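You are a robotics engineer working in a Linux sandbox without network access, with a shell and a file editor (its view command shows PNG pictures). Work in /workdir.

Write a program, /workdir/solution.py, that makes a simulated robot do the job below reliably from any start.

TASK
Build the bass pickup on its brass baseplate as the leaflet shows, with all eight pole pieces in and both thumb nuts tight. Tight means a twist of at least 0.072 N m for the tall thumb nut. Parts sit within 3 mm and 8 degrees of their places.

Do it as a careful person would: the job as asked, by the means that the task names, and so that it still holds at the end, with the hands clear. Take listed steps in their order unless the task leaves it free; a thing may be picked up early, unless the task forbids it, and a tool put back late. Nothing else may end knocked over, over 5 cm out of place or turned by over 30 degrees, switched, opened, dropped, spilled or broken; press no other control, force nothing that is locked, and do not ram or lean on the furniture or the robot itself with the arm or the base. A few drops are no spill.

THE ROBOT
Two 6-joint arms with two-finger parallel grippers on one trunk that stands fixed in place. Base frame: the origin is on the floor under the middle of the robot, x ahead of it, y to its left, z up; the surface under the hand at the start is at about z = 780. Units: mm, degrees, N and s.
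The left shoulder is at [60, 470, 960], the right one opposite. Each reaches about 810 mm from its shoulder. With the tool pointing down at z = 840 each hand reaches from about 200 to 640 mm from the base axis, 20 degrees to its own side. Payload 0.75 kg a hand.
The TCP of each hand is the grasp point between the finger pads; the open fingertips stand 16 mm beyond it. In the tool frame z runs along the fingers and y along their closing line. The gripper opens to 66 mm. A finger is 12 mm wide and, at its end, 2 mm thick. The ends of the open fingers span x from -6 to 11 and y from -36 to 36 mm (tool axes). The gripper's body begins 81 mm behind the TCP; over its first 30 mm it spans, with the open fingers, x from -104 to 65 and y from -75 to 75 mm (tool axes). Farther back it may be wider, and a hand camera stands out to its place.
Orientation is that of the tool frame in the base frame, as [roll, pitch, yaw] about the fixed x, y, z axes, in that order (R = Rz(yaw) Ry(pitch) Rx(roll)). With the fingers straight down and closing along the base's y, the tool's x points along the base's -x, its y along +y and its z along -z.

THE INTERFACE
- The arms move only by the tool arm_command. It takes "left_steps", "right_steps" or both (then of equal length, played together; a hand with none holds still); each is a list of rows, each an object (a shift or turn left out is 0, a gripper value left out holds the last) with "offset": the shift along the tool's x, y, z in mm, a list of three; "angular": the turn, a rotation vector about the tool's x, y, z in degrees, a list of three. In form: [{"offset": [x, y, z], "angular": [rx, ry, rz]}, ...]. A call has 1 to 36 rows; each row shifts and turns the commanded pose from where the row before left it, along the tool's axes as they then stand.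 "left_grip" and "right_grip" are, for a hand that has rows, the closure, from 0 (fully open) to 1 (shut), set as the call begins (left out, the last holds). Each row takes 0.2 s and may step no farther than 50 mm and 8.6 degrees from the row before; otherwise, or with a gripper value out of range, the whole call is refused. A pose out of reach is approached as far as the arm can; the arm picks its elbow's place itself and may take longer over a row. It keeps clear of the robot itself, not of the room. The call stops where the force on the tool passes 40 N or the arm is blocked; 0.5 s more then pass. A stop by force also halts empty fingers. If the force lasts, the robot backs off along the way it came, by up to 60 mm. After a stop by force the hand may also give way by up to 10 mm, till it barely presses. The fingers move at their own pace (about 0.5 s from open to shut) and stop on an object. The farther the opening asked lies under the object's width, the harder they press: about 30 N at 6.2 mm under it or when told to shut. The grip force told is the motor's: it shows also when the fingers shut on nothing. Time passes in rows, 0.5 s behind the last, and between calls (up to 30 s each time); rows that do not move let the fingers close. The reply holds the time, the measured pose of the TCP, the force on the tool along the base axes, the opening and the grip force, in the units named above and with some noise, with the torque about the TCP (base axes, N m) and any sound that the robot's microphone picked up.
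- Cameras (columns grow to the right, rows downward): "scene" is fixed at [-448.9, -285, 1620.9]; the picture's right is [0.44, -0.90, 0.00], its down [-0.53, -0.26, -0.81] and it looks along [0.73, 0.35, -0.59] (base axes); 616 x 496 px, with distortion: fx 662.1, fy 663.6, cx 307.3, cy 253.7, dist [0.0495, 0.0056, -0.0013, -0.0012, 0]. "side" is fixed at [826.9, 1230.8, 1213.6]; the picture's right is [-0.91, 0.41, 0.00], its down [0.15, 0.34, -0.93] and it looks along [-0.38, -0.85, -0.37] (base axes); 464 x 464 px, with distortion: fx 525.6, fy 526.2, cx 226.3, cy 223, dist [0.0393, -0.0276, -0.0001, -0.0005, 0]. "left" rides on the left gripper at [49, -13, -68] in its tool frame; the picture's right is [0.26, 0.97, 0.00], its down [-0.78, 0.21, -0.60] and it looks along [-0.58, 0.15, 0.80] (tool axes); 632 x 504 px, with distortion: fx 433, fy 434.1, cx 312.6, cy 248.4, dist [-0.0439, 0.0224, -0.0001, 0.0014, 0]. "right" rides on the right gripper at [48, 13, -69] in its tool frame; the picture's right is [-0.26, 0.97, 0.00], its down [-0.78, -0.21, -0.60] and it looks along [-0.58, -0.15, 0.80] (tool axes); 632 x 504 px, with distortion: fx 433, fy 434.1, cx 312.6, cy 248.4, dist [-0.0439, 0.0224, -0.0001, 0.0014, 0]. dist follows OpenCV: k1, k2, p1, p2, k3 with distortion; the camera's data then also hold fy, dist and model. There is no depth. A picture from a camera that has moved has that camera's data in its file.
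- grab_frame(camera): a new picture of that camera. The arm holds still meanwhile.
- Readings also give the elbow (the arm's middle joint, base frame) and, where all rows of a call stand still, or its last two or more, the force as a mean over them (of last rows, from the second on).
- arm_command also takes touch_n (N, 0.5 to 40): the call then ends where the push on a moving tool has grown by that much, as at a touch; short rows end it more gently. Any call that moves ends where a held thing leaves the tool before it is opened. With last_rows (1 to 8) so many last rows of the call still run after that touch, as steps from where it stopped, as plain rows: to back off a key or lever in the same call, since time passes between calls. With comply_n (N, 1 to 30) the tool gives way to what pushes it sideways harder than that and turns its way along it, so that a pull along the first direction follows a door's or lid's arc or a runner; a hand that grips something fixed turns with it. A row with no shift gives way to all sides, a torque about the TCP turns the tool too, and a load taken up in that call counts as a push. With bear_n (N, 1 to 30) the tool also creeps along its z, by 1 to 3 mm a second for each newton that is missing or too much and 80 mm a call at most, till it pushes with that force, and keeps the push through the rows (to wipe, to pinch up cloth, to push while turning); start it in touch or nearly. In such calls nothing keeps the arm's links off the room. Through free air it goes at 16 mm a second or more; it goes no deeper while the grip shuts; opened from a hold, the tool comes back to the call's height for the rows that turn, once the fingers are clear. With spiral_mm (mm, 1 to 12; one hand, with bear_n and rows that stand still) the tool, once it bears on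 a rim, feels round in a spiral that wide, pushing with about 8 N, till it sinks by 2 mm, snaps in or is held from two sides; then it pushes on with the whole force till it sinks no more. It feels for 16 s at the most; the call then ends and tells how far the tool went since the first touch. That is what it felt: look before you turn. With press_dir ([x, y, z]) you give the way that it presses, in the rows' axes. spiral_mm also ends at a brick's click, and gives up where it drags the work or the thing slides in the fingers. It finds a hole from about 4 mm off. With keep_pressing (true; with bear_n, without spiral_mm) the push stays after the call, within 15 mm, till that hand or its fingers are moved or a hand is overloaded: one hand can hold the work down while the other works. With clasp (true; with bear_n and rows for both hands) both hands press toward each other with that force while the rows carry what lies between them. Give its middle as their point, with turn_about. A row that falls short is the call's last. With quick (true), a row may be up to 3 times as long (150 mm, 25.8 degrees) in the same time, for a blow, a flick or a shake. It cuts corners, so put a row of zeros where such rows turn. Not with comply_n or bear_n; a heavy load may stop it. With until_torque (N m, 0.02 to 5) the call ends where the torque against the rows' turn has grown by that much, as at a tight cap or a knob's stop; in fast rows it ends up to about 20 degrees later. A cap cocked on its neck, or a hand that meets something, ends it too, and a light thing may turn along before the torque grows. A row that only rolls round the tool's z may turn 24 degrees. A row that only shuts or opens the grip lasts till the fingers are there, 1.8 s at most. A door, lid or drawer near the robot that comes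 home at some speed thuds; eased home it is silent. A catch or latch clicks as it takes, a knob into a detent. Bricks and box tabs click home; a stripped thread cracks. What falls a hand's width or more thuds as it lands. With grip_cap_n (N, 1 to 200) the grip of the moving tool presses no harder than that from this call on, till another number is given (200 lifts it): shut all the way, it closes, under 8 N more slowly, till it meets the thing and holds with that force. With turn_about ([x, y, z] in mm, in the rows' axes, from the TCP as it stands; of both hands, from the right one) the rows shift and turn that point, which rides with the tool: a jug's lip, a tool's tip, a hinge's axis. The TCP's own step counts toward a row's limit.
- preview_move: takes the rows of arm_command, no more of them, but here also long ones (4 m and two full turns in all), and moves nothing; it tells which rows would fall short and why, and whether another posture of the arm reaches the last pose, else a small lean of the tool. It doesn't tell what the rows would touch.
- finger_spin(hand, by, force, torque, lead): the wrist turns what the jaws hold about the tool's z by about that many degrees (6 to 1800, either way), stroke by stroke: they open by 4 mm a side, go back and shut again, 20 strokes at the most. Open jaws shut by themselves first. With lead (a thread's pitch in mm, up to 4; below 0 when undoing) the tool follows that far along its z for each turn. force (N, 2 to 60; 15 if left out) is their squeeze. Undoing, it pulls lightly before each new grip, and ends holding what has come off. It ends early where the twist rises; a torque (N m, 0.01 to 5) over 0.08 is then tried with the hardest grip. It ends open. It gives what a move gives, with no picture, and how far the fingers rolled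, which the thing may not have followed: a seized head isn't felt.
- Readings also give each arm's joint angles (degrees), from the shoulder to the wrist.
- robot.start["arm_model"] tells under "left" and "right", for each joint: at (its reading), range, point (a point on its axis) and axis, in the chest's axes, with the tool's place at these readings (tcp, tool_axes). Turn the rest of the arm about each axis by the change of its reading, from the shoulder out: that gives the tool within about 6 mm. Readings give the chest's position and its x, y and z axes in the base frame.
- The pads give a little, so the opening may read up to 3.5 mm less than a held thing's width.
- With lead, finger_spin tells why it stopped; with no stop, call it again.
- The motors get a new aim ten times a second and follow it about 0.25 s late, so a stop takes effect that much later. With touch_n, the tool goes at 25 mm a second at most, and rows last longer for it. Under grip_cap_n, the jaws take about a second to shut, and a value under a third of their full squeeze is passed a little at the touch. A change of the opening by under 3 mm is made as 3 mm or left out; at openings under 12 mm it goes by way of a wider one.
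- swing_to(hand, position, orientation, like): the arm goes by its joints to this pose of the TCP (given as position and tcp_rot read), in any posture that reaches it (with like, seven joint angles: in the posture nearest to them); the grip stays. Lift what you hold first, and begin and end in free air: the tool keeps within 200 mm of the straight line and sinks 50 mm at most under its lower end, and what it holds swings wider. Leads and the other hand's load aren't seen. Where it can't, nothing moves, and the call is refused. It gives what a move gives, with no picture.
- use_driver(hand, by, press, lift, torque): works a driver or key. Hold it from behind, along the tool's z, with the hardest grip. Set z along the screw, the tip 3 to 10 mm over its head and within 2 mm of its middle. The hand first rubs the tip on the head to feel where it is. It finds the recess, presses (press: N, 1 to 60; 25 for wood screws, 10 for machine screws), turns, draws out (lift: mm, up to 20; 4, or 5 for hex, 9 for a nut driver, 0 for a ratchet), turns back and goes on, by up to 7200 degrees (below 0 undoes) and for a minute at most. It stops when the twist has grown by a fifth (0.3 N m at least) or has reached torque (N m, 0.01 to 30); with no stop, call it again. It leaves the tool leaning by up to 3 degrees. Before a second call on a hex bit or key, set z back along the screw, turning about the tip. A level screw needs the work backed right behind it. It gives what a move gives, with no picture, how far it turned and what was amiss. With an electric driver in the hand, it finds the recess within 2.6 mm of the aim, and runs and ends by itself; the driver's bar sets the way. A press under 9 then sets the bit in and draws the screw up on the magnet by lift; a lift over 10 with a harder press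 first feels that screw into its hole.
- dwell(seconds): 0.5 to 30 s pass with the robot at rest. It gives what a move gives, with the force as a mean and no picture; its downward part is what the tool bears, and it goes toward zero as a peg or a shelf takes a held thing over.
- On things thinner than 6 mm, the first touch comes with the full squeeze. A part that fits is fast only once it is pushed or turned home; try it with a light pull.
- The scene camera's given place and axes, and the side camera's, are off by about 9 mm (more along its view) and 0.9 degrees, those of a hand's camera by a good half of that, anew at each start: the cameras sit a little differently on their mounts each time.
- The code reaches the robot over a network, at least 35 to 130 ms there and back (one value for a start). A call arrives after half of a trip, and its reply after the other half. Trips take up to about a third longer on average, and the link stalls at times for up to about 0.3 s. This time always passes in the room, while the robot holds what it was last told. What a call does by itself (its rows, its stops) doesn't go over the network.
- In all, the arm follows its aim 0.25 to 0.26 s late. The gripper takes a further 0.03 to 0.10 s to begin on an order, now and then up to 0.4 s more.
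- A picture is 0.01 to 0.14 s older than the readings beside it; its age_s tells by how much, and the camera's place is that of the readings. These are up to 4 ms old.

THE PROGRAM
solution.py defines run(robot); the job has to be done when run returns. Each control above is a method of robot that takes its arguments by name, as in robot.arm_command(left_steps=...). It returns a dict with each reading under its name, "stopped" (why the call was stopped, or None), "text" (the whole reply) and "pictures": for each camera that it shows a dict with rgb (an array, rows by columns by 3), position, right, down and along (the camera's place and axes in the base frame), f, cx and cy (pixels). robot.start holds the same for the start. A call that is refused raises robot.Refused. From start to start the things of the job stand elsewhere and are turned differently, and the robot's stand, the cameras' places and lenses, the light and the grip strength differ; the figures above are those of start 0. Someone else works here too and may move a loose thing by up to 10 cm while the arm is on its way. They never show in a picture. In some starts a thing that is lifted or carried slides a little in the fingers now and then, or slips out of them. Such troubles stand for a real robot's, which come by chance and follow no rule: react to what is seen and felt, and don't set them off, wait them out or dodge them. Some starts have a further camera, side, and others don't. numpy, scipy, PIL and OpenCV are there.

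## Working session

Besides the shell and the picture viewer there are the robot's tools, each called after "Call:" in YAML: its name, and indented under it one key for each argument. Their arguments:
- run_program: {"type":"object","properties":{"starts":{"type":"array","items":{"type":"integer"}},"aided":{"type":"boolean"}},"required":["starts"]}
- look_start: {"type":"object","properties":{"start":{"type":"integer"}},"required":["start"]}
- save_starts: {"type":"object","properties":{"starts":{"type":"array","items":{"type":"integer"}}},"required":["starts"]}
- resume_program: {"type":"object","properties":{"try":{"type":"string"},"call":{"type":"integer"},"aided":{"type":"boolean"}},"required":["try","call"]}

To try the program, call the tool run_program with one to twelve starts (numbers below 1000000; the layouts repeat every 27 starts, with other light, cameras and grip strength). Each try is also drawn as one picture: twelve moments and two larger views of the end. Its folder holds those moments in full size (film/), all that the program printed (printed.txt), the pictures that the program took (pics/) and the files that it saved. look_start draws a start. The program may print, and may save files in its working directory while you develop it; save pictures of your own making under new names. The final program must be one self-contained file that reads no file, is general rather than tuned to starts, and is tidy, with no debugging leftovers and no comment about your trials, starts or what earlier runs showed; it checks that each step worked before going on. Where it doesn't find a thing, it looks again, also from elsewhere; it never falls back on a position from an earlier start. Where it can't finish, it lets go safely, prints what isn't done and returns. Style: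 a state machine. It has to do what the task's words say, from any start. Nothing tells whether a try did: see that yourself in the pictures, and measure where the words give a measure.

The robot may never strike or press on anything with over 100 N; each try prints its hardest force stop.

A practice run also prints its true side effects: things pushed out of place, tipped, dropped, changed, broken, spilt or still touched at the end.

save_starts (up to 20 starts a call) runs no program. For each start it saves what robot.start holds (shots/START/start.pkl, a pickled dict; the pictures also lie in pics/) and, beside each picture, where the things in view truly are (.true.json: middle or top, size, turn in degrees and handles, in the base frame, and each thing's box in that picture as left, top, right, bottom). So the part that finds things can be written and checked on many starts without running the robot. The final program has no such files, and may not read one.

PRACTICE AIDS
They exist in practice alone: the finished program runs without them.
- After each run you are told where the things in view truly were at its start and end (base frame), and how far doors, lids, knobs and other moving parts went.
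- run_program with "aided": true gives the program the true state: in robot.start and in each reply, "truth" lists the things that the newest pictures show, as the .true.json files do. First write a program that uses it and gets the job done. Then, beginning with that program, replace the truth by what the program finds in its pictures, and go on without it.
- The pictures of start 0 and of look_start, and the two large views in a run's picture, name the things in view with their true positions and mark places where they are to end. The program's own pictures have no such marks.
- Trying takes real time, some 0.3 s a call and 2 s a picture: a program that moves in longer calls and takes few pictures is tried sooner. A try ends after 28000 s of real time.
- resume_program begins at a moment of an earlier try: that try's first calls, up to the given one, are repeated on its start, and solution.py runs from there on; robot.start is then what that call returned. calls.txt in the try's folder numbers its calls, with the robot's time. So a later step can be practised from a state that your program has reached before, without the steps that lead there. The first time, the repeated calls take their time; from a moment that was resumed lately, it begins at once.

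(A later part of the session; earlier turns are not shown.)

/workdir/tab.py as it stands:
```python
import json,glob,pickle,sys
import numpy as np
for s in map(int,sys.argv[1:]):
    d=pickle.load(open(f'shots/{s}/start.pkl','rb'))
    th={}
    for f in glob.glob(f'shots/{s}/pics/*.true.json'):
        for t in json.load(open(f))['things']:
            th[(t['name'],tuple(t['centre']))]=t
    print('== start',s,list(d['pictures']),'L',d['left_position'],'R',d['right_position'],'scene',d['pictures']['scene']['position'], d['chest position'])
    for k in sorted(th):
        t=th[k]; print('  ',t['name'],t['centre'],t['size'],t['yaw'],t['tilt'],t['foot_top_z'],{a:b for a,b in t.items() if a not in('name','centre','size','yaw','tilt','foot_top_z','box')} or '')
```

```bash
cd /workdir; python3 tab.py 9 10 11 12 13 14 15 16 17 18 19 20 21 22 23 24 25 26 27| awk '/^==/{print $0; next} /bar magnet/{ if(!(n++%2)) print; next} /pole piece/{ if ($0 ~ / 0 \[792.0, 812.0\]/) next; } {print}' | sed 's/\.0//g; s/\[10, 10, 20\]//; s/\[18, 18, 22\]//; s/\[92, 22, 13\]//;s/\[146, 52, 24\]//;s/\[74, 12, 7\]//; s/pickup //' | grep -v "work board\|baseplate" | awk '/^==/{printf "\n%s\n",$0; next}{gsub(/^ +/,""); printf "%s | ",$0}'
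```

```text
== start 9 ['scene', 'right', 'left', 'side'] L [340.4, 92.3, 998.2] R [261.8, -121.7, 1093.2] scene [-395.   212.6 1252.7] [0, 0.1, 960]
bar magnet [380, 165, 801]  -90 0 [798, 805]  | coil [480, 165, 798]  -90 0 [792, 805]  | coil [535, 165, 798]  -90 0 [792, 805]  | cover [561, -301, 798]  15 15 [780, 816]  | pole piece [337, -74, 785]  90 90 [779, 790]  | pole piece [390, -302, 785]  5 90 [779, 790]  | tall thumb nut [394, -126, 800]  -62 90 [789, 812]  | tall thumb nut [579, 85, 788]  -3 90 [777, 800]  | 
== start 10 ['scene', 'right', 'left', 'side'] L [369.9, 193.3, 1027.2] R [266.1, -112.3, 1084.6] scene [-341.6   81.9 1428.2] [-0.1, 0, 959.9]
bar magnet [380, 265, 801]  -90 0 [798, 805]  | coil [375, 127, 798]  2 0 [792, 805]  | coil [554, 218, 798]  -84 0 [792, 805]  | cover [515, -186, 804]  80 0 [792, 816]  | pole piece [336, -87, 790]  -151 0 [780, 800]  | pole piece [343, -129, 790]  150 0 [780, 800]  | pole piece [575, -73, 790]  -104 0 [780, 800]  | pole piece [581, -182, 790]  -60 0 [780, 800]  | pole piece [582, 100, 790]  148 0 [780, 800]  | tall thumb nut [356, 55, 800]  -31 90 [789, 812]  | tall thumb nut [489, 341, 800]  -17 90 [789, 812]  | 
== start 11 ['scene', 'right', 'left', 'side'] L [369.8, 192.9, 998.6] R [332.7, -115, 997.8] scene [ 630.4 -712.7 1153.9] [0.1, -0.2, 960]
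bar magnet [330, 215, 801]  -90 0 [798, 805]  | coil [347, 106, 798]  76 0 [792, 805]  | coil [452, 174, 798]  -88 0 [792, 805]  | cover [493, -244, 800]  176 13 [778, 823]  | pole piece [288, -33, 790]  100 0 [780, 800]  | pole piece [529, 116, 790]  114 0 [780, 800]  | pole piece [534, -56, 790]  94 0 [780, 800]  | tall thumb nut [275, -134, 788]  -169 90 [777, 800]  | tall thumb nut [498, 156, 801]  -130 90 [792, 810]  | 
== start 12 ['scene', 'right', 'left', 'side'] L [325, 262.9, 1124.5] R [284.5, -49.6, 1064.1] scene [ 874.  -103.6 1657.9] [-0.1, -0.1, 960.1]
bar magnet [280, 265, 801]  -90 0 [798, 805]  | coil [413, 290, 798]  96 0 [792, 805]  | coil [466, 115, 798]  79 0 [792, 805]  | cover [406, -163, 804]  -56 0 [792, 815]  | pole piece [230, 43, 785]  -96 90 [779, 790]  | tall thumb nut [270, -217, 788]  -105 90 [777, 800]  | tall thumb nut [289, 329, 801]  -40 90 [792, 810]  | 
== start 13 ['scene', 'right', 'left', 'side'] L [322.1, 145, 1037.5] R [316.7, -155.9, 1042] scene [-246.5 -428.9 1580.7] [0.2, 0, 960]
bar magnet [280, 165, 801]  -90 0 [798, 805]  | coil [453, 132, 798]  63 0 [792, 805]  | coil [457, 14, 798]  54 0 [792, 805]  | cover [483, -252, 802]  -47 10 [778, 825]  | tall thumb nut [231, -226, 788]  109 90 [777, 800]  | tall thumb nut [450, -85, 801]  -98 90 [792, 810]  | 
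== start 14 ['scene', 'right', 'left', 'side'] L [345.3, 360.6, 1105.2] R [287.2, 28.8, 996.6] scene [ 706.9  179.1 1842.2] [0.1, -0, 960.1]
bar magnet [330, 365, 801]  -90 0 [798, 805]  | coil [359, 254, 798]  63 0 [792, 805]  | coil [516, 339, 798]  123 0 [792, 805]  | cover [470, -5, 804]  -90 0 [792, 815]  | pole piece [295, 133, 790]  115 0 [780, 800]  | pole piece [528, -50, 790]  -104 0 [780, 800]  | pole piece [531, 169, 785]  -91 90 [778, 791]  | tall thumb nut [340, 145, 803]  -90 0 [792, 814]  | tall thumb nut [435, 288, 801]  -4 90 [792, 810]  | 
== start 15 ['scene', 'right', 'left', 'side'] L [332.9, 346.5, 1104.3] R [390.6, -616.4, 988.7] scene [-148.4 -361.5 1820. ] [0.1, -0, 960.1]
bar magnet [330, 365, 801]  -90 0 [798, 805]  | coil [337, 216, 798]  4 0 [792, 805]  | coil [515, 232, 798]  -63 0 [792, 805]  | cover [470, -5, 804]  -90 0 [792, 815]  | pole piece [339, -101, 790]  40 0 [780, 800]  | pole piece [531, -67, 785]  -85 90 [779, 790]  | pole piece [531, 90, 785]  -96 90 [778, 791]  | practice fretboard [325, -600, 790] [380, 54, 21] -88 0 [780, 801]  | tall thumb nut [297, -103, 788]  -177 90 [777, 800]  | tall thumb nut [419, 6, 801]  2 90 [792, 810]  | 
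== start 16 ['scene', 'right', 'left', 'side'] L [260.5, 126.4, 1096.5] R [271.8, -95.8, 1056.2] scene [ 879.2 -399.5 1575.7] [0, 0.1, 959.9]
bar magnet [280, 265, 801]  -90 0 [798, 805]  | coil [298, 74, 798]  -89 0 [792, 805]  | coil [464, -20, 798]  0 0 [792, 805]  | cover [425, -195, 803]  112 9 [779, 827]  | pole piece [349, -203, 785]  180 90 [779, 790]  | pole piece [483, 172, 785]  90 90 [779, 790]  | tall thumb nut [290, -206, 788]  -24 90 [777, 800]  | tall thumb nut [332, -28, 800]  -94 90 [789, 812]  | 
== start 17 ['scene', 'right', 'left', 'side'] L [333.5, 115.8, 1024] R [336.9, -247.3, 1061.4] scene [-186.  -364.5 1453. ] [-0.2, -0, 960.1]
bar magnet [280, 165, 801]  -90 0 [798, 805]  | coil [368, 213, 798]  80 0 [792, 805]  | coil [473, 170, 798]  120 21 [780, 816]  | cover [481, -176, 803]  90 5 [789, 817]  | pole piece [239, -87, 790]  -164 0 [780, 800]  | pole piece [239, 18, 790]  -8 0 [780, 800]  | pole piece [240, -37, 785]  97 90 [778, 791]  | pole piece [284, -300, 785]  -2 90 [779, 790]  | pole piece [482, -67, 790]  -47 0 [780, 800]  | tall thumb nut [326, 14, 800]  -23 90 [789, 812]  | tall thumb nut [400, 94, 800]  70 90 [789, 812]  | 
== start 18 ['scene', 'right', 'left', 'side'] L [316.3, 371, 1071.1] R [287.7, 6.5, 996.8] scene [ 266.5 -560.1 1131.9] [0.1, 0.1, 960]
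bar magnet [330, 365, 801]  -90 0 [798, 805]  | coil [421, 321, 798]  78 0 [792, 805]  | coil [485, 365, 798]  -90 0 [792, 805]  | cover [470, -5, 804]  -90 0 [792, 815]  | pole piece [294, 101, 790]  36 0 [780, 800]  | pole piece [343, -103, 785]  6 90 [779, 790]  | pole piece [392, -101, 785]  -180 90 [779, 790]  | pole piece [533, 68, 790]  -96 0 [780, 800]  | pole piece [534, -48, 790]  144 0 [780, 800]  | tall thumb nut [287, 193, 791]  168 56 [775, 808]  | tall thumb nut [482, 268, 801]  -166 90 [792, 810]  | 
== start 19 ['scene', 'right', 'left', 'side'] L [328.1, 131, 1047.3] R [336.3, -106.4, 1026.1] scene [ 608.4 -600.8 1472.7] [0.1, -0, 959.8]
bar magnet [280, 215, 801]  -90 0 [798, 805]  | coil [380, 215, 798]  -90 0 [792, 805]  | coil [474, 226, 797]  122 19 [780, 815]  | cover [455, -150, 804]  57 0 [792, 815]  | pole piece [240, -236, 785]  90 90 [779, 790]  | pole piece [245, -18, 790]  49 0 [780, 800]  | pole piece [450, -260, 785]  -173 90 [779, 790]  | pole piece [482, -10, 785]  94 90 [779, 790]  | tall thumb nut [223, -149, 788]  154 90 [777, 800]  | tall thumb nut [255, 81, 800]  21 90 [789, 812]  | 
== start 20 ['scene', 'right', 'left', 'side'] L [308.6, 324.4, 1125.9] R [287.9, 8.3, 997.2] scene [ 835.8 -335.4 1491.1] [0, 0.1, 960]
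bar magnet [280, 315, 801]  -90 0 [798, 805]  | coil [423, 325, 798]  -20 0 [792, 805]  | coil [480, 236, 794]  101 25 [780, 809]  | cover [420, -55, 804]  -90 0 [792, 815]  | pole piece [230, -26, 785]  88 90 [779, 790]  | pole piece [240, 46, 785]  90 90 [779, 790]  | pole piece [480, -21, 785]  89 90 [779, 790]  | tall thumb nut [235, 108, 788]  140 90 [777, 800]  | tall thumb nut [236, 290, 791]  -178 60 [777, 805]  | 
== start 21 ['scene', 'right', 'left', 'side'] L [325.8, 135.7, 998.8] R [326.8, -132.3, 1057.7] scene [ 908.4 -483.9 1520.5] [0.1, 0, 959.9]
bar magnet [330, 215, 801]  -90 0 [798, 805]  | coil [327, 90, 798]  -16 0 [792, 805]  | coil [393, 279, 798]  0 0 [792, 805]  | cover [470, -155, 804]  -90 0 [792, 815]  | pole piece [287, -222, 790]  -10 0 [780, 800]  | pole piece [292, -52, 790]  120 0 [780, 800]  | pole piece [337, -250, 785]  1 90 [778, 791]  | tall thumb nut [468, 227, 800]  -149 90 [789, 812]  | tall thumb nut [514, 27, 800]  -148 90 [789, 812]  | 
== start 22 ['scene', 'right', 'left', 'side'] L [270.8, 101.2, 1075.1] R [275.7, -84.4, 1072] scene [ 878.1 -587.6 1437. ] [0, 0.1, 960.1]
bar magnet [380, 165, 801]  -90 0 [798, 805]  | coil [480, 165, 798]  -90 0 [792, 805]  | coil [558, 235, 798]  -4 0 [792, 805]  | cover [520, -205, 804]  -90 0 [792, 815]  | pole piece [340, -112, 790]  64 0 [780, 800]  | pole piece [439, -304, 790]  170 0 [780, 800]  | tall thumb nut [470, 77, 800]  -131 90 [789, 812]  | tall thumb nut [473, 230, 800]  -99 90 [789, 812]  | 
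== start 23 ['scene', 'right', 'left', 'side'] L [332.8, 118.7, 1038.8] R [319.8, -148.6, 1039] scene [ 998.6 -476.6 1576.6] [-0.1, 0, 960]
bar magnet [380, 165, 801]  -90 0 [798, 805]  | coil [392, 237, 798]  170 0 [792, 805]  | coil [562, 206, 798]  -142 0 [792, 805]  | cover [513, -278, 804]  67 0 [792, 815]  | pole piece [335, -296, 790]  -153 0 [780, 800]  | pole piece [580, -47, 790]  -122 0 [780, 800]  | pole piece [583, 78, 785]  87 90 [779, 790]  | tall thumb nut [478, 172, 801]  -117 90 [792, 810]  | tall thumb nut [512, -149, 801]  -42 90 [792, 810]  | 
== start 24 ['scene', 'right', 'left', 'side'] L [276.9, 84.1, 1080.5] R [355.6, -218.4, 1060.5] scene [ 876.9 -467.6 1626.3] [-0.1, -0, 960]
bar magnet [330, 115, 801]  -90 0 [798, 805]  | coil [430, 115, 798]  -90 0 [792, 805]  | coil [489, 188, 798]  -3 0 [792, 805]  | cover [506, -253, 804]  88 0 [792, 815]  | pole piece [286, -328, 790]  -92 0 [780, 800]  | pole piece [288, 141, 785]  -98 90 [779, 790]  | pole piece [467, -348, 790]  102 0 [780, 800]  | tall thumb nut [322, -124, 801]  -67 90 [792, 810]  | tall thumb nut [490, 32, 801]  172 90 [792, 810]  | 
== start 25 ['scene', 'right', 'left', 'side'] L [395.6, 290.2, 1080.4] R [288.4, -15.8, 1062.4] scene [ 443.6 -648.7 1122.8] [-0, 0, 959.8]
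bar magnet [330, 265, 801]  -90 0 [798, 805]  | coil [430, 265, 798]  -90 0 [792, 805]  | coil [513, 291, 798]  -126 0 [792, 805]  | cover [522, -143, 804]  -30 10 [778, 829]  | pole piece [525, 68, 790]  139 0 [780, 800]  | tall thumb nut [281, 148, 788]  -171 90 [777, 800]  | tall thumb nut [415, -25, 800]  8 90 [789, 812]  | 
== start 26 ['scene', 'right', 'left', 'side'] L [340.4, 241.7, 1067.8] R [352.1, -8.7, 996.7] scene [-321.7   79.  1253. ] [0.1, 0.1, 959.9]
bar magnet [380, 315, 801]  -90 0 [798, 805]  | coil [493, 263, 798]  -162 0 [792, 805]  | coil [582, 271, 786]  88 0 [780, 793]  | cover [577, -101, 803]  42 11 [778, 828]  | pole piece [340, 82, 790]  151 0 [780, 800]  | pole piece [341, -62, 790]  5 0 [780, 800]  | pole piece [394, -148, 790]  64 0 [780, 800]  | tall thumb nut [332, 374, 788]  -174 90 [777, 800]  | tall thumb nut [467, 19, 801]  -60 90 [792, 810]  | 
== start 27 ['scene', 'right', 'left', 'side'] L [367.2, 464.7, 1025.6] R [288.6, -5.5, 1052.3] scene [ 613.5 -889.4 1294.6] [0, 0.1, 959.9]
bar magnet [280, 365, 801]  -90 0 [798, 805]  | coil [400, 424, 798]  173 0 [792, 805]  | coil [459, 318, 798]  -156 0 [792, 805]  | cover [468, 28, 804]  83 0 [792, 815]  | leaflet [341, 707, 913] [420, 193, 265] -90 0 [780, 1045]  | pole piece [459, -101, 785]  2 90 [779, 790]  | tall thumb nut [258, 161, 800]  -127 90 [789, 812]  | tall thumb nut [366, 33, 801]  138 90 [791, 811]  | 
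```

```bash
cd /workdir; cat > mont.py <<'E'
import sys,cv2,numpy as np
def mont(ims,cols,out,w=None):
    ims=[cv2.imread(i) if isinstance(i,str) else i for i in ims]
    if w: ims=[cv2.resize(i,(w,int(i.shape[0]*w/i.shape[1])),interpolation=cv2.INTER_AREA if w<i.shape[1] else cv2.INTER_CUBIC) for i in ims]
    H=max(i.shape[0] for i in ims);W=max(i.shape[1] for i in ims)
    rows=(len(ims)+cols-1)//cols
    M=np.zeros((rows*H,cols*W,3),np.uint8)
    for k,i in enumerate(ims):
        M[k//cols*H:k//cols*H+i.shape[0],k%cols*W:k%cols*W+i.shape[1]]=i
    cv2.imwrite(out,M)
if __name__=='__main__':
    mont(sys.argv[4:],int(sys.argv[2]),sys.argv[1],int(sys.argv[3]) or None)
E
mkdir -p v; python3 mont.py v/m1.png 4 480 $(for i in 2 3 4 5 6 7 8 9 10 11 12 13; do echo shots/$i/pics/000_scene.png; done)
```

```text
(no output)
```

View /workdir/v/m1.png

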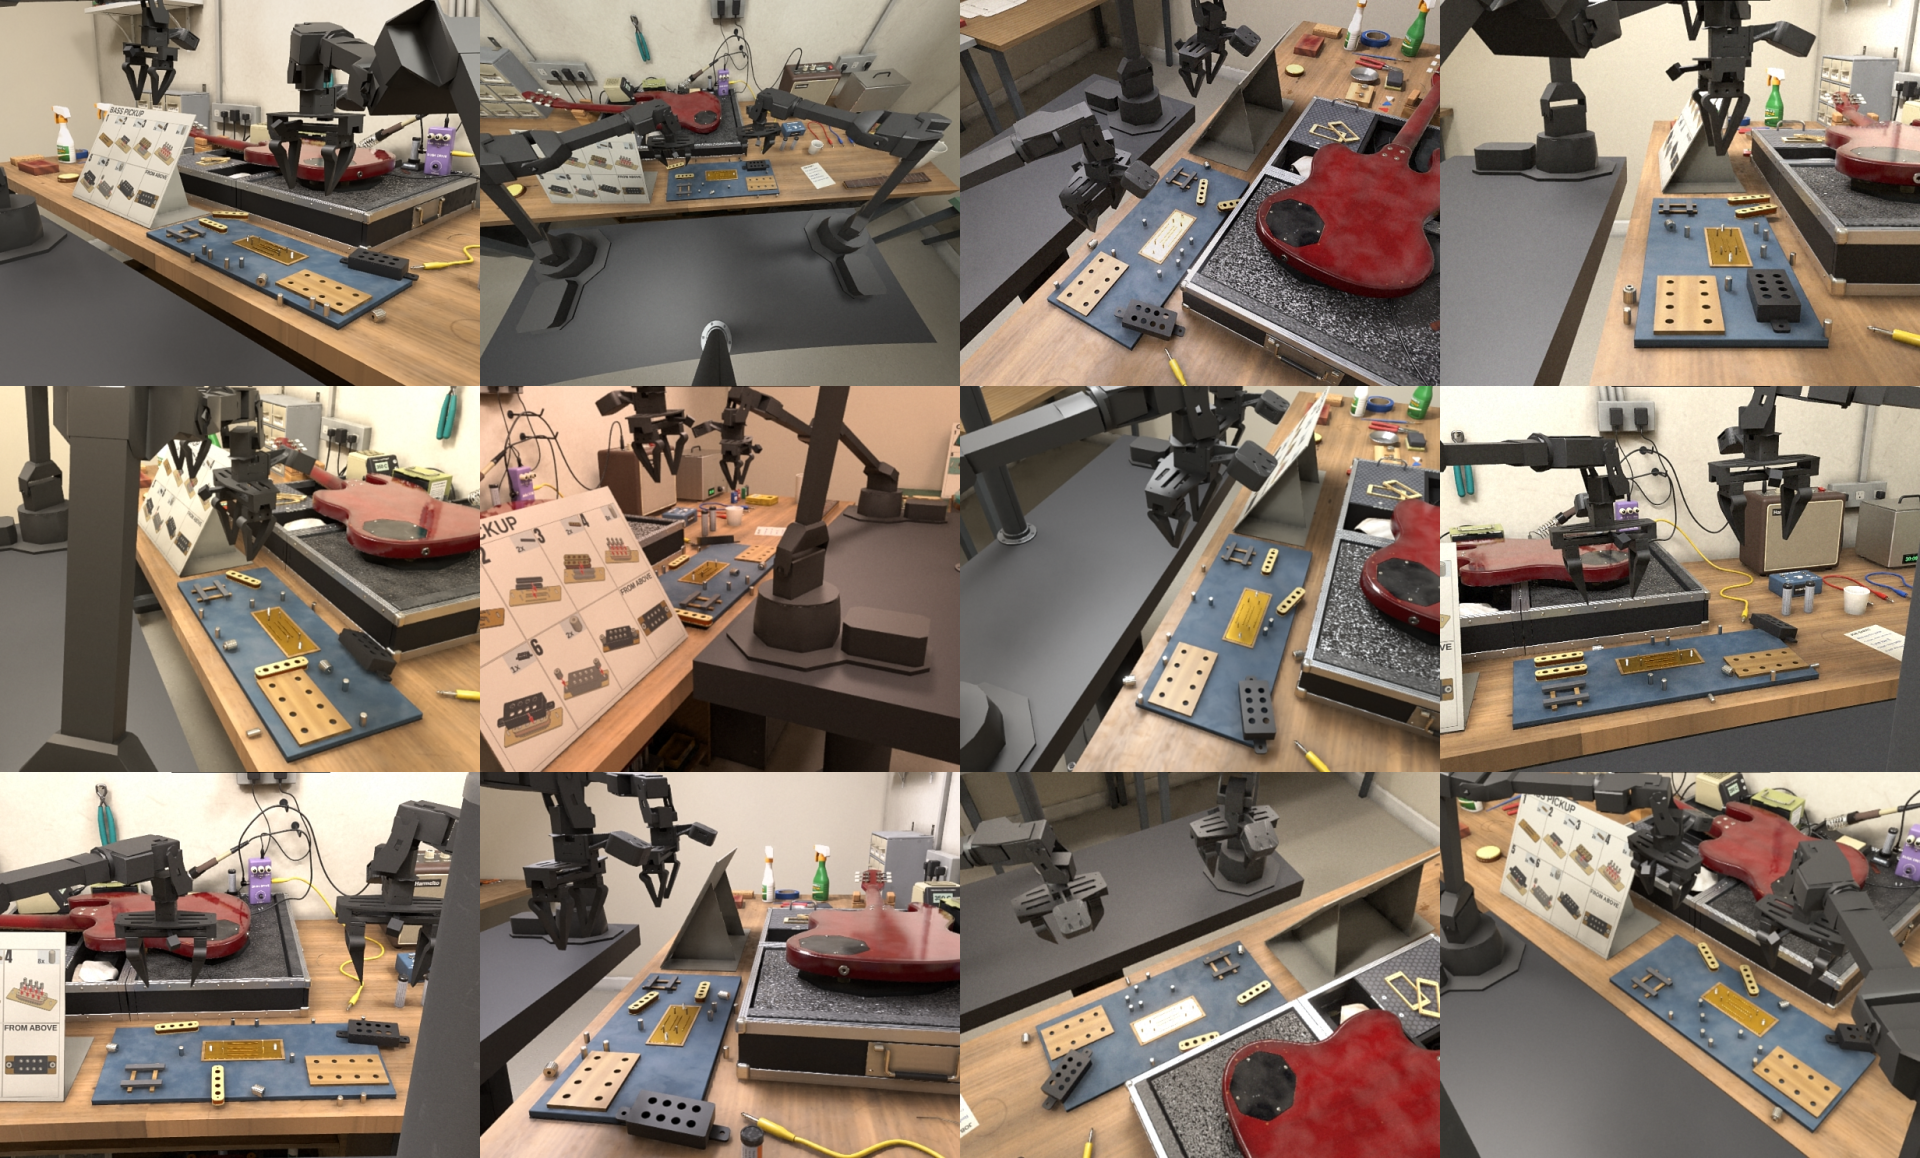

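```bash
cd /workdir; python3 - <<'E'
import cv2
from mont import mont
a=cv2.imread('shots/7/pics/000_scene.png')[130:496,0:280]
b=cv2.imread('shots/2/pics/000_scene.png')[120:310,90:250]
mont([cv2.resize(a,None,fx=3,fy=3,interpolation=cv2.INTER_CUBIC),cv2.resize(b,None,fx=5.5,fy=5.5,interpolation=cv2.INTER_CUBIC)],2,'v/a.png')
E
```

```text
(no output)
```

View /workdir/v/a.png

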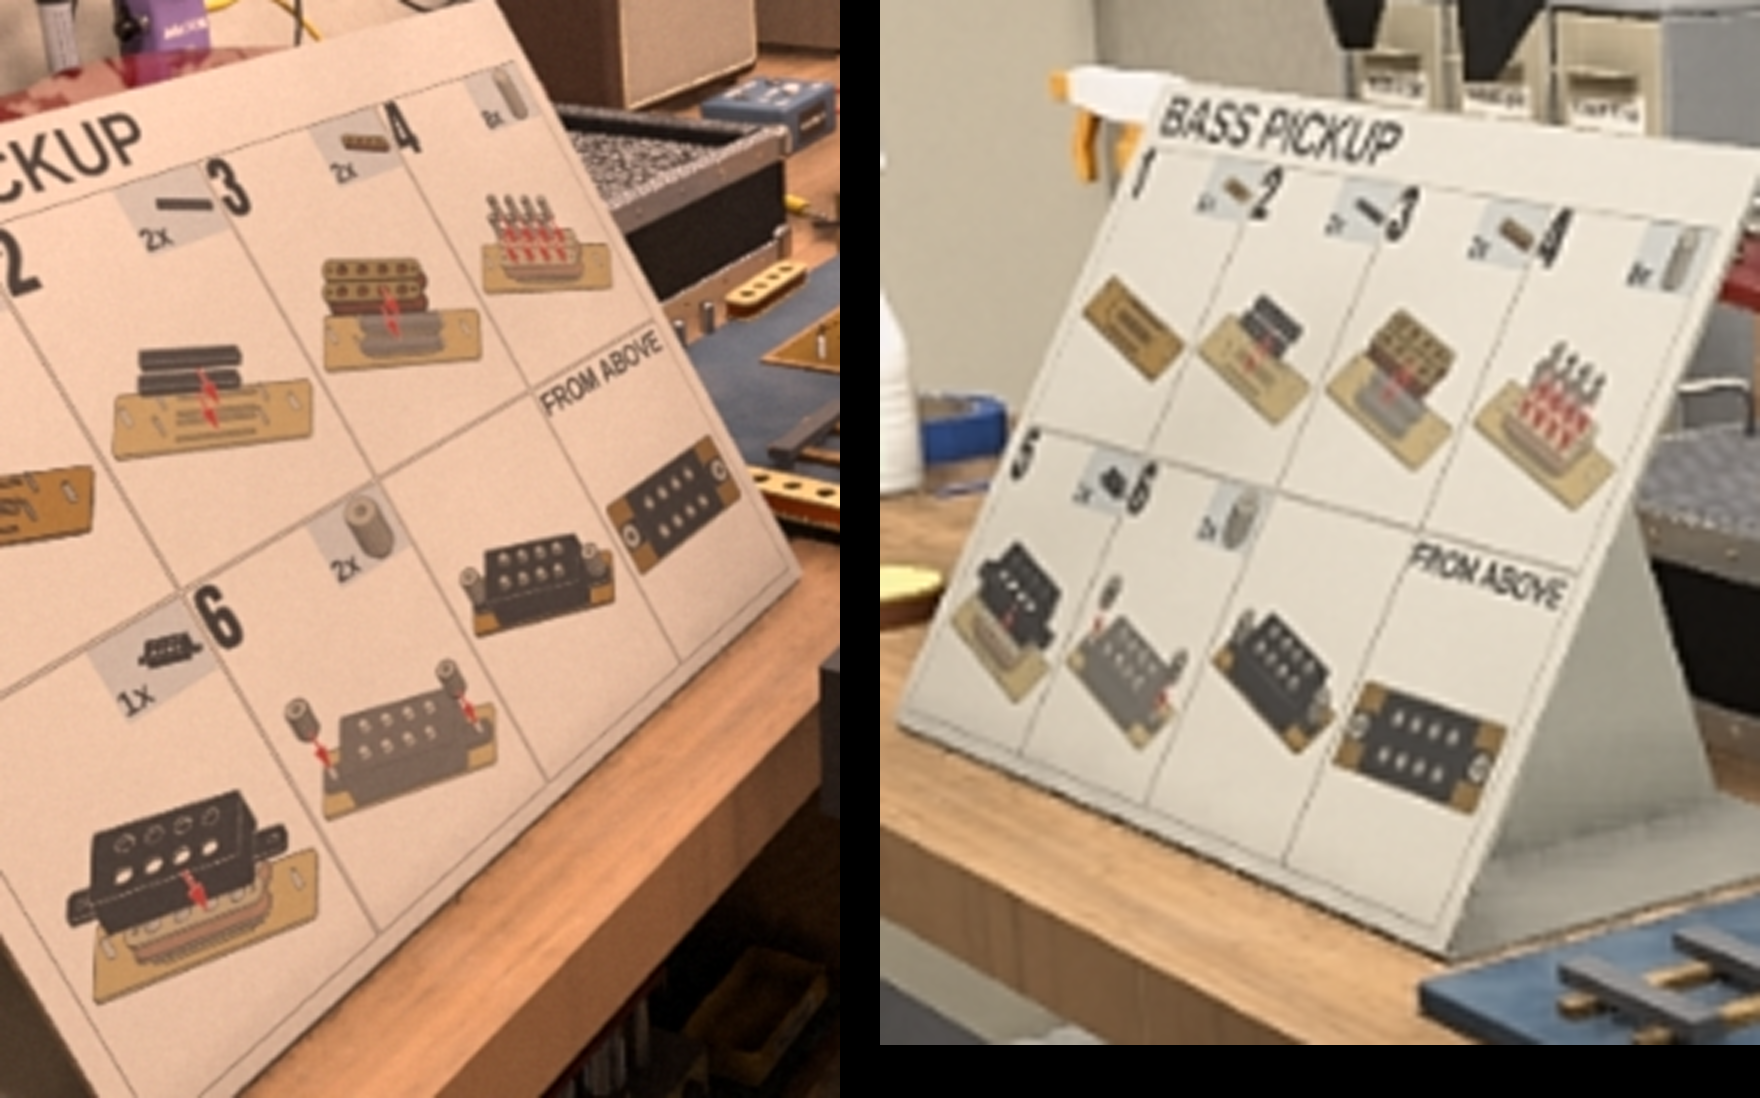

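```bash
cd /workdir
cat > solution.py <<'E'
import numpy as np, pickle, time
from scipy.spatial.transform import Rotation as Rot
def rpy(a): return Rot.from_euler('xyz',a,degrees=True).as_matrix()
DOWN=np.diag([-1.,1,-1])
def Rz(a): return Rot.from_euler('z',a,degrees=True).as_matrix()
def Ry(a): return Rot.from_euler('y',a,degrees=True).as_matrix()
log=[]
def run(robot):
    s=robot.start
    cmd={h:(np.array(s[h+'_position']),rpy(s[h+'_tcp_rot'])) for h in('left','right')}
    def rec(tag,r):
        log.append((tag,{k:v for k,v in r.items()}))
    def move(h,p,R,grip=None,still=2,step=40,**kw):
        p0,R0=cmd[h]; p=np.array(p,float)
        rv=Rot.from_matrix(R0.T@R).as_rotvec()
        n=max(1,int(np.ceil(max(np.linalg.norm(p-p0)/step,np.degrees(np.linalg.norm(rv))/8))))
        rows=[];Rk=R0
        for k in range(n):
            rows.append({'offset':list(Rk.T@(p-p0)/n),'angular':list(np.degrees(rv)/n)})
            Rk=Rk@Rot.from_rotvec(rv/n).as_matrix()
        rows+=[{'offset':[0,0,0]}]*still
        a={h+'_steps':rows}
        if grip is not None:a[h+'_grip']=grip
        t=time.time()
        r=robot.arm_command(**a,**kw)
        cmd[h]=(p,R)
        e=np.array(r[h+'_position'])-p
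        print(h,p,'err',e.round(1),np.degrees(Rot.from_matrix(rpy(r[h+'_tcp_rot'])@R.T).as_rotvec()).round(1),r['stopped'],r['time_s'],list(r.get('pictures',{})),r[h+'_wrist_force'],r[h+'_finger_gap'],round(time.time()-t,2))
        return r
    def pic(h,tag):
        t=time.time()
        r=robot.grab_frame(camera=h); rec(tag,r); print('pic',tag,round(time.time()-t,2),r['time_s'] if 'time_s' in r else None)
        return r
    print([a for a in dir(robot) if not a.startswith('_')])
    r=move('right',[300,-200,1000],DOWN); print(r['text']); print(r.keys())
    r=move('left',[330,300,1000],DOWN)
    r=pic('left','a'); print(r['text'],r.keys())
    r=move('left',[380,180,960],DOWN@Ry(0));pic('left','b')
    r=move('left',[380,180,900],DOWN);pic('left','c')
    r=move('left',[380,180,850],DOWN);pic('left','d')
    r=move('left',[380,180,850],DOWN,grip=1,still=4);pic('left','e')
    r=move('left',[380,180,850],Rz(-90)@DOWN,grip=0.7,still=4);pic('left','f')
    r=move('left',[380,180,850],Rz(-45)@Ry(20)@DOWN,grip=0,still=4);pic('left','g')
    r=move('left',[300,365,850],Rz(-20)@DOWN);pic('left','h')
    r=move('left',[400,400,850],Rz(-20)@DOWN);pic('left','i')
    r=move('left',[258,161,840],Rz(-37)@DOWN);pic('left','j')
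    r=move('left',[330,161,950],Rz(-37)@DOWN)
    r=move('left',[330,350,1000],DOWN)
    r=move('right',[330,-20,900],Rz(60)@DOWN);pic('right','k')
    r=move('right',[366,33,850],Rz(48)@Ry(-10)@DOWN);pic('right','l')
    r=move('right',[430,0,880],Rz(48)@Ry(-15)@DOWN);pic('right','m')
    r=move('right',[330,-100,1000],DOWN)
    pickle.dump(log,open('log.pkl','wb'))
E
```

```text
(no output)
```

Call:
run_program:
  starts: [0]
  aided: true

```text
start 0: the program ran to its end; ended at 37 s after 30 calls; force stops 0; side effects: none; picture: runs/004_start0/film.png
truly, at the start (base frame, mm): bar magnet middle [280.0, 365.0, 801.0], turned -90.0 degrees; pickup coil middle [400.0, 424.0, 798.0], turned 173.0 degrees; bar magnet middle [325.0, 365.0, 801.0], turned -90.0 degrees; pickup coil middle [459.0, 318.0, 798.0], turned -156.0 degrees; pole piece middle [461.0, 190.0, 802.0], turned 8.0 degrees; pole piece middle [294.0, 67.0, 802.0], turned -164.0 degrees; pole piece middle [459.0, -101.0, 785.0], turned 2.0 degrees; pole piece middle [262.0, -58.0, 802.0], turned -105.0 degrees; pole piece middle [419.0, -78.0, 802.0], turned 19.0 degrees; pole piece middle [437.0, 266.0, 802.0], turned 0.0 degrees; pole piece middle [309.0, 105.0, 802.0], turned -19.0 degrees; pole piece middle [255.0, -6.0, 802.0], turned 87.0 degrees; pickup cover middle [468.0, 28.0, 804.0], turned 83.0 degrees; tall thumb nut middle [258.0, 161.0, 800.0], turned -127.0 degrees; tall thumb nut middle [366.0, 33.0, 801.0], turned 138.0 degrees; pickup work board middle [360.0, 180.0, 789.0], turned -90.0 degrees
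truly, at the end (base frame, mm): bar magnet middle [280.0, 365.0, 801.0], turned -90.0 degrees; pickup coil middle [400.0, 424.0, 798.0], turned 173.0 degrees; bar magnet middle [325.0, 365.0, 801.0], turned -90.0 degrees; pickup coil middle [459.0, 318.0, 798.0], turned -156.0 degrees; pole piece middle [461.0, 190.0, 802.0], turned 8.0 degrees; pole piece middle [294.0, 67.0, 802.0], turned -164.0 degrees; pole piece middle [459.0, -101.0, 785.0], turned 2.0 degrees; pole piece middle [262.0, -58.0, 802.0], turned -105.0 degrees; pole piece middle [419.0, -78.0, 802.0], turned 19.0 degrees; pole piece middle [437.0, 266.0, 802.0], turned 0.0 degrees; pole piece middle [309.0, 105.0, 802.0], turned -19.0 degrees; pole piece middle [255.0, -6.0, 802.0], turned 87.0 degrees; pickup cover middle [468.0, 28.0, 804.0], turned 83.0 degrees; tall thumb nut middle [258.0, 161.0, 800.0], turned -127.0 degrees; tall thumb nut middle [366.0, 33.0, 801.0], turned 138.0 degrees; pickup baseplate middle [380.0, 180.0, 800.0], turned -90.0 degrees
tool's z of: [120.0, -220.0]
chest position: [0.1, 0.0, 959.9]
chest axes: [[1.0, 0.0, 0.0], [0.0, 1.0, 0.0], [0.0, 0.0, 1.0]]
dict_keys(['stopped', 'text', 'time_s', 'left_position', 'left_tcp_rot', 'left_wrist_force', 'left_mean force', 'left_wrist_torque', 'left_finger_gap', 'left_grip_force', 'left_joint angles', 'left_elbow', 'right_position', 'right_tcp_rot', 'right_wrist_force', 'right_mean force', 'right_wrist_torque', 'right_finger_gap', 'right_grip_force', 'right_joint angles', 'right_elbow', "right joints allow a turn about the tool's z of", 'chest position', 'chest axes', 'truth', 'pictures'])
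left [ 330.  300. 1000.] err [ 2.6  1.2 -2. ] [ 0.3  0.3 -0. ] None 4.0 [] [7.3, -4.0, 1.9] 66.0 2.17
pic a 0.77 None
taken dict_keys(['stopped', 'text', 'taken', 'truth', 'pictures'])
left [380. 180. 960.] err [-1.1  1.4  0.8] [ 0.3 -0.1 -0.1] None 5.9 [] [-6.6, 6.3, -2.2] 66.0 2.66
pic b 1.06 None
left [380. 180. 900.] err [ 2.  -1.2  4.4] [-0.1 -0.5 -0. ] None 7.5 [] [0.8, 0.4, 3.4] 66.0 1.62
pic c 0.69 None
left [380. 180. 850.] err [ 4.  -2.9  2.6] [-0.1 -0.5  0.1] None 9.0 [] [0.6, -0.6, 3.9] 66.0 2.0
pic d 0.72 None
left [380. 180. 850.] err [ 2.7 -2.3  0.9] [ 0.  -0.4  0.2] None 11.1 [] [-1.3, 1.2, 1.6] 0.0 2.98
pic e 0.94 None
left [380. 180. 850.] err [ 0.7  0.1 -1. ] [ 0.5 -0.1  0.1] None 15.0 [] [1.0, -1.2, -1.3] 20.1 3.88
pic f 0.71 None
left [380. 180. 850.] err [0.8 1.5 0.7] [ 0.5 -0.2 -0.3] None 17.9 [] [-5.1, 5.4, 0.6] 65.7 4.26
pic g 1.22 None
left [300. 365. 850.] err [ 2.6  0.2 -0.5] [ 0.3  0.1 -0.1] None 20.4 [] [7.9, -2.8, -2.8] 65.7 3.23
pic h 0.88 None
left [400. 400. 850.] err [0.5 0.7 2.5] [ 0.1 -0.3  0.1] None 22.1 [] [-6.8, 2.2, 0.8] 65.7 2.35
pic i 0.84 None
left [258. 161. 840.] err [-2.1  2.8 -0.4] [ 0.6 -0.4  0.1] None 24.7 [] [-2.9, 6.0, 0.8] 65.7 3.18
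pic j 1.08 None
left [330. 161. 950.] err [-2.6  1.6 -7.2] [ 1.3  0.4 -0. ] None 26.6 [] [0.3, 1.2, -4.0] 65.7 1.92
left [ 330.  350. 1000.] err [ 2.9 -1.1 -5.1] [ 0.2 -0.2 -0.5] None 28.6 [] [7.1, -3.3, 0.3] 65.7 2.17
right [330. -20. 900.] err [ 0.6 -2.7  3.5] [ 0.3  0.1 -0.1] None 31.2 [] [-6.8, -10.2, -1.5] 66.0 2.86
pic k 1.04 None
right [366.  33. 850.] err [-0.1 -0.6  3.1] [-0.1  0.3  0. ] None 32.9 [] [-6.9, -12.1, 0.4] 66.0 2.27
pic l 0.81 None
right [430.   0. 880.] err [ -0.2  -0.6 -12.8] [-0.9  1.1 -0.3] None 34.5 [] [10.8, 14.5, -1.3] 66.0 2.14
pic m 0.85 None
right [ 330. -100. 1000.] err [ 3.1  2.5 -6.5] [-0.1  0.2  0. ] None 37.0 [] [7.9, 8.9, 0.6] 66.0 3.22
```

```bash
cd /workdir; ls runs/004_start0 runs/004_start0/pics | head -70; head -30 runs/004_start0/printed.txt | cut -c1-250; cat runs/004_start0/calls.txt | head -8 | cut -c1-200; python3 mont.py v/a.png 3 0 $(ls runs/004_start0/pics/*left.png | sed -n 2,10p)
```

```text
runs/004_start0:
calls.txt
film
film.png
log.pkl
pics
printed.txt
solution.py

runs/004_start0/pics:
000_left.json
000_left.png
000_right.json
000_right.png
000_scene.json
000_scene.png
000_side.json
000_side.png
003_left.json
003_left.png
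006_left.json
006_left.png
008_left.json
008_left.png
010_left.json
010_left.png
013_left.json
013_left.png
015_left.json
015_left.png
018_left.json
018_left.png
020_left.json
020_left.png
022_left.json
022_left.png
025_left.json
025_left.png
030_right.json
030_right.png
032_right.json
032_right.png
034_right.json
034_right.png
['Refused', 'start']
right [ 300. -200. 1000.] err [ 2.2  2.4 -2.2] [0.1 0.4 0.1] None 2.2 [] [6.3, 7.5, 2.6] 66.0 3.23
time_s: 2.2
left_position: [384.5, 402.7, 1034.3]
left_tcp_rot: [179.9, -0.8, 180.0]
left_wrist_force: [-2.8, 0.9, -1.2]
left_mean force: [-2.38, 0.87, -1.66]
left_wrist_torque: [-0.04, -0.16, 0.01]
left_finger_gap: 66.0
left_grip_force: 0.1
left_joint angles: [11.7, -4.5, 0.0, 100.2, 0.1, 85.1, 11.6]
left_elbow: [95.1, 463.1, 1263.8]
right_position: [302.2, -197.6, 997.8]
right_tcp_rot: [179.9, -0.4, -179.9]
right_wrist_force: [6.3, 7.5, 2.6]
right_mean force: [5.96, 6.5, 1.53]
right_wrist_torque: [-0.2, 0.1, -0.03]
right_finger_gap: 66.0
right_grip_force: 0.0
right_joint angles: [48.1, 2.2, 0.0, 99.3, 0.4, 78.8, 48.0]
right_elbow: [108.1, -417.1, 1257.1]
right joints allow a turn about the tool's z of: [120.0, -220.0]
chest position: [0.1, 0.0, 959.9]
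chest axes: [[1.0, 0.0, 0.0], [0.0, 1.0, 0.0], [0.0, 0.0, 1.0]]
dict_keys(['stopped', 'text', 'time_s', 'left_position', 'left_tcp_rot', 'left_wrist_force', 'left_mean force', 'left_wrist_torque', 'left_finger_gap', 'left_grip_force', 'left_joint angles', 'left_elbow', 'right_position', 'right_tcp_rot', 'right_wr
left [ 330.  300. 1000.] err [ 2.6  1.2 -2. ] [ 0.3  0.3 -0. ] None 4.0 [] [7.3, -4.0, 1.9] 66.0 2.17
pic a 0.77 None
taken dict_keys(['stopped', 'text', 'taken', 'truth', 'pictures'])
left [380. 180. 960.] err [-1.1  1.4  0.8] [ 0.3 -0.1 -0.1] None 5.9 [] [-6.6, 6.3, -2.2] 66.0 2.66
pic b 1.06 None
1 2.2 s arm_command
2 4.0 s arm_command
3 4.1 s grab_frame
4 5.9 s arm_command
5 6.1 s grab_frame
6 7.5 s arm_command
7 7.6 s grab_frame
8 9.0 s arm_command
```

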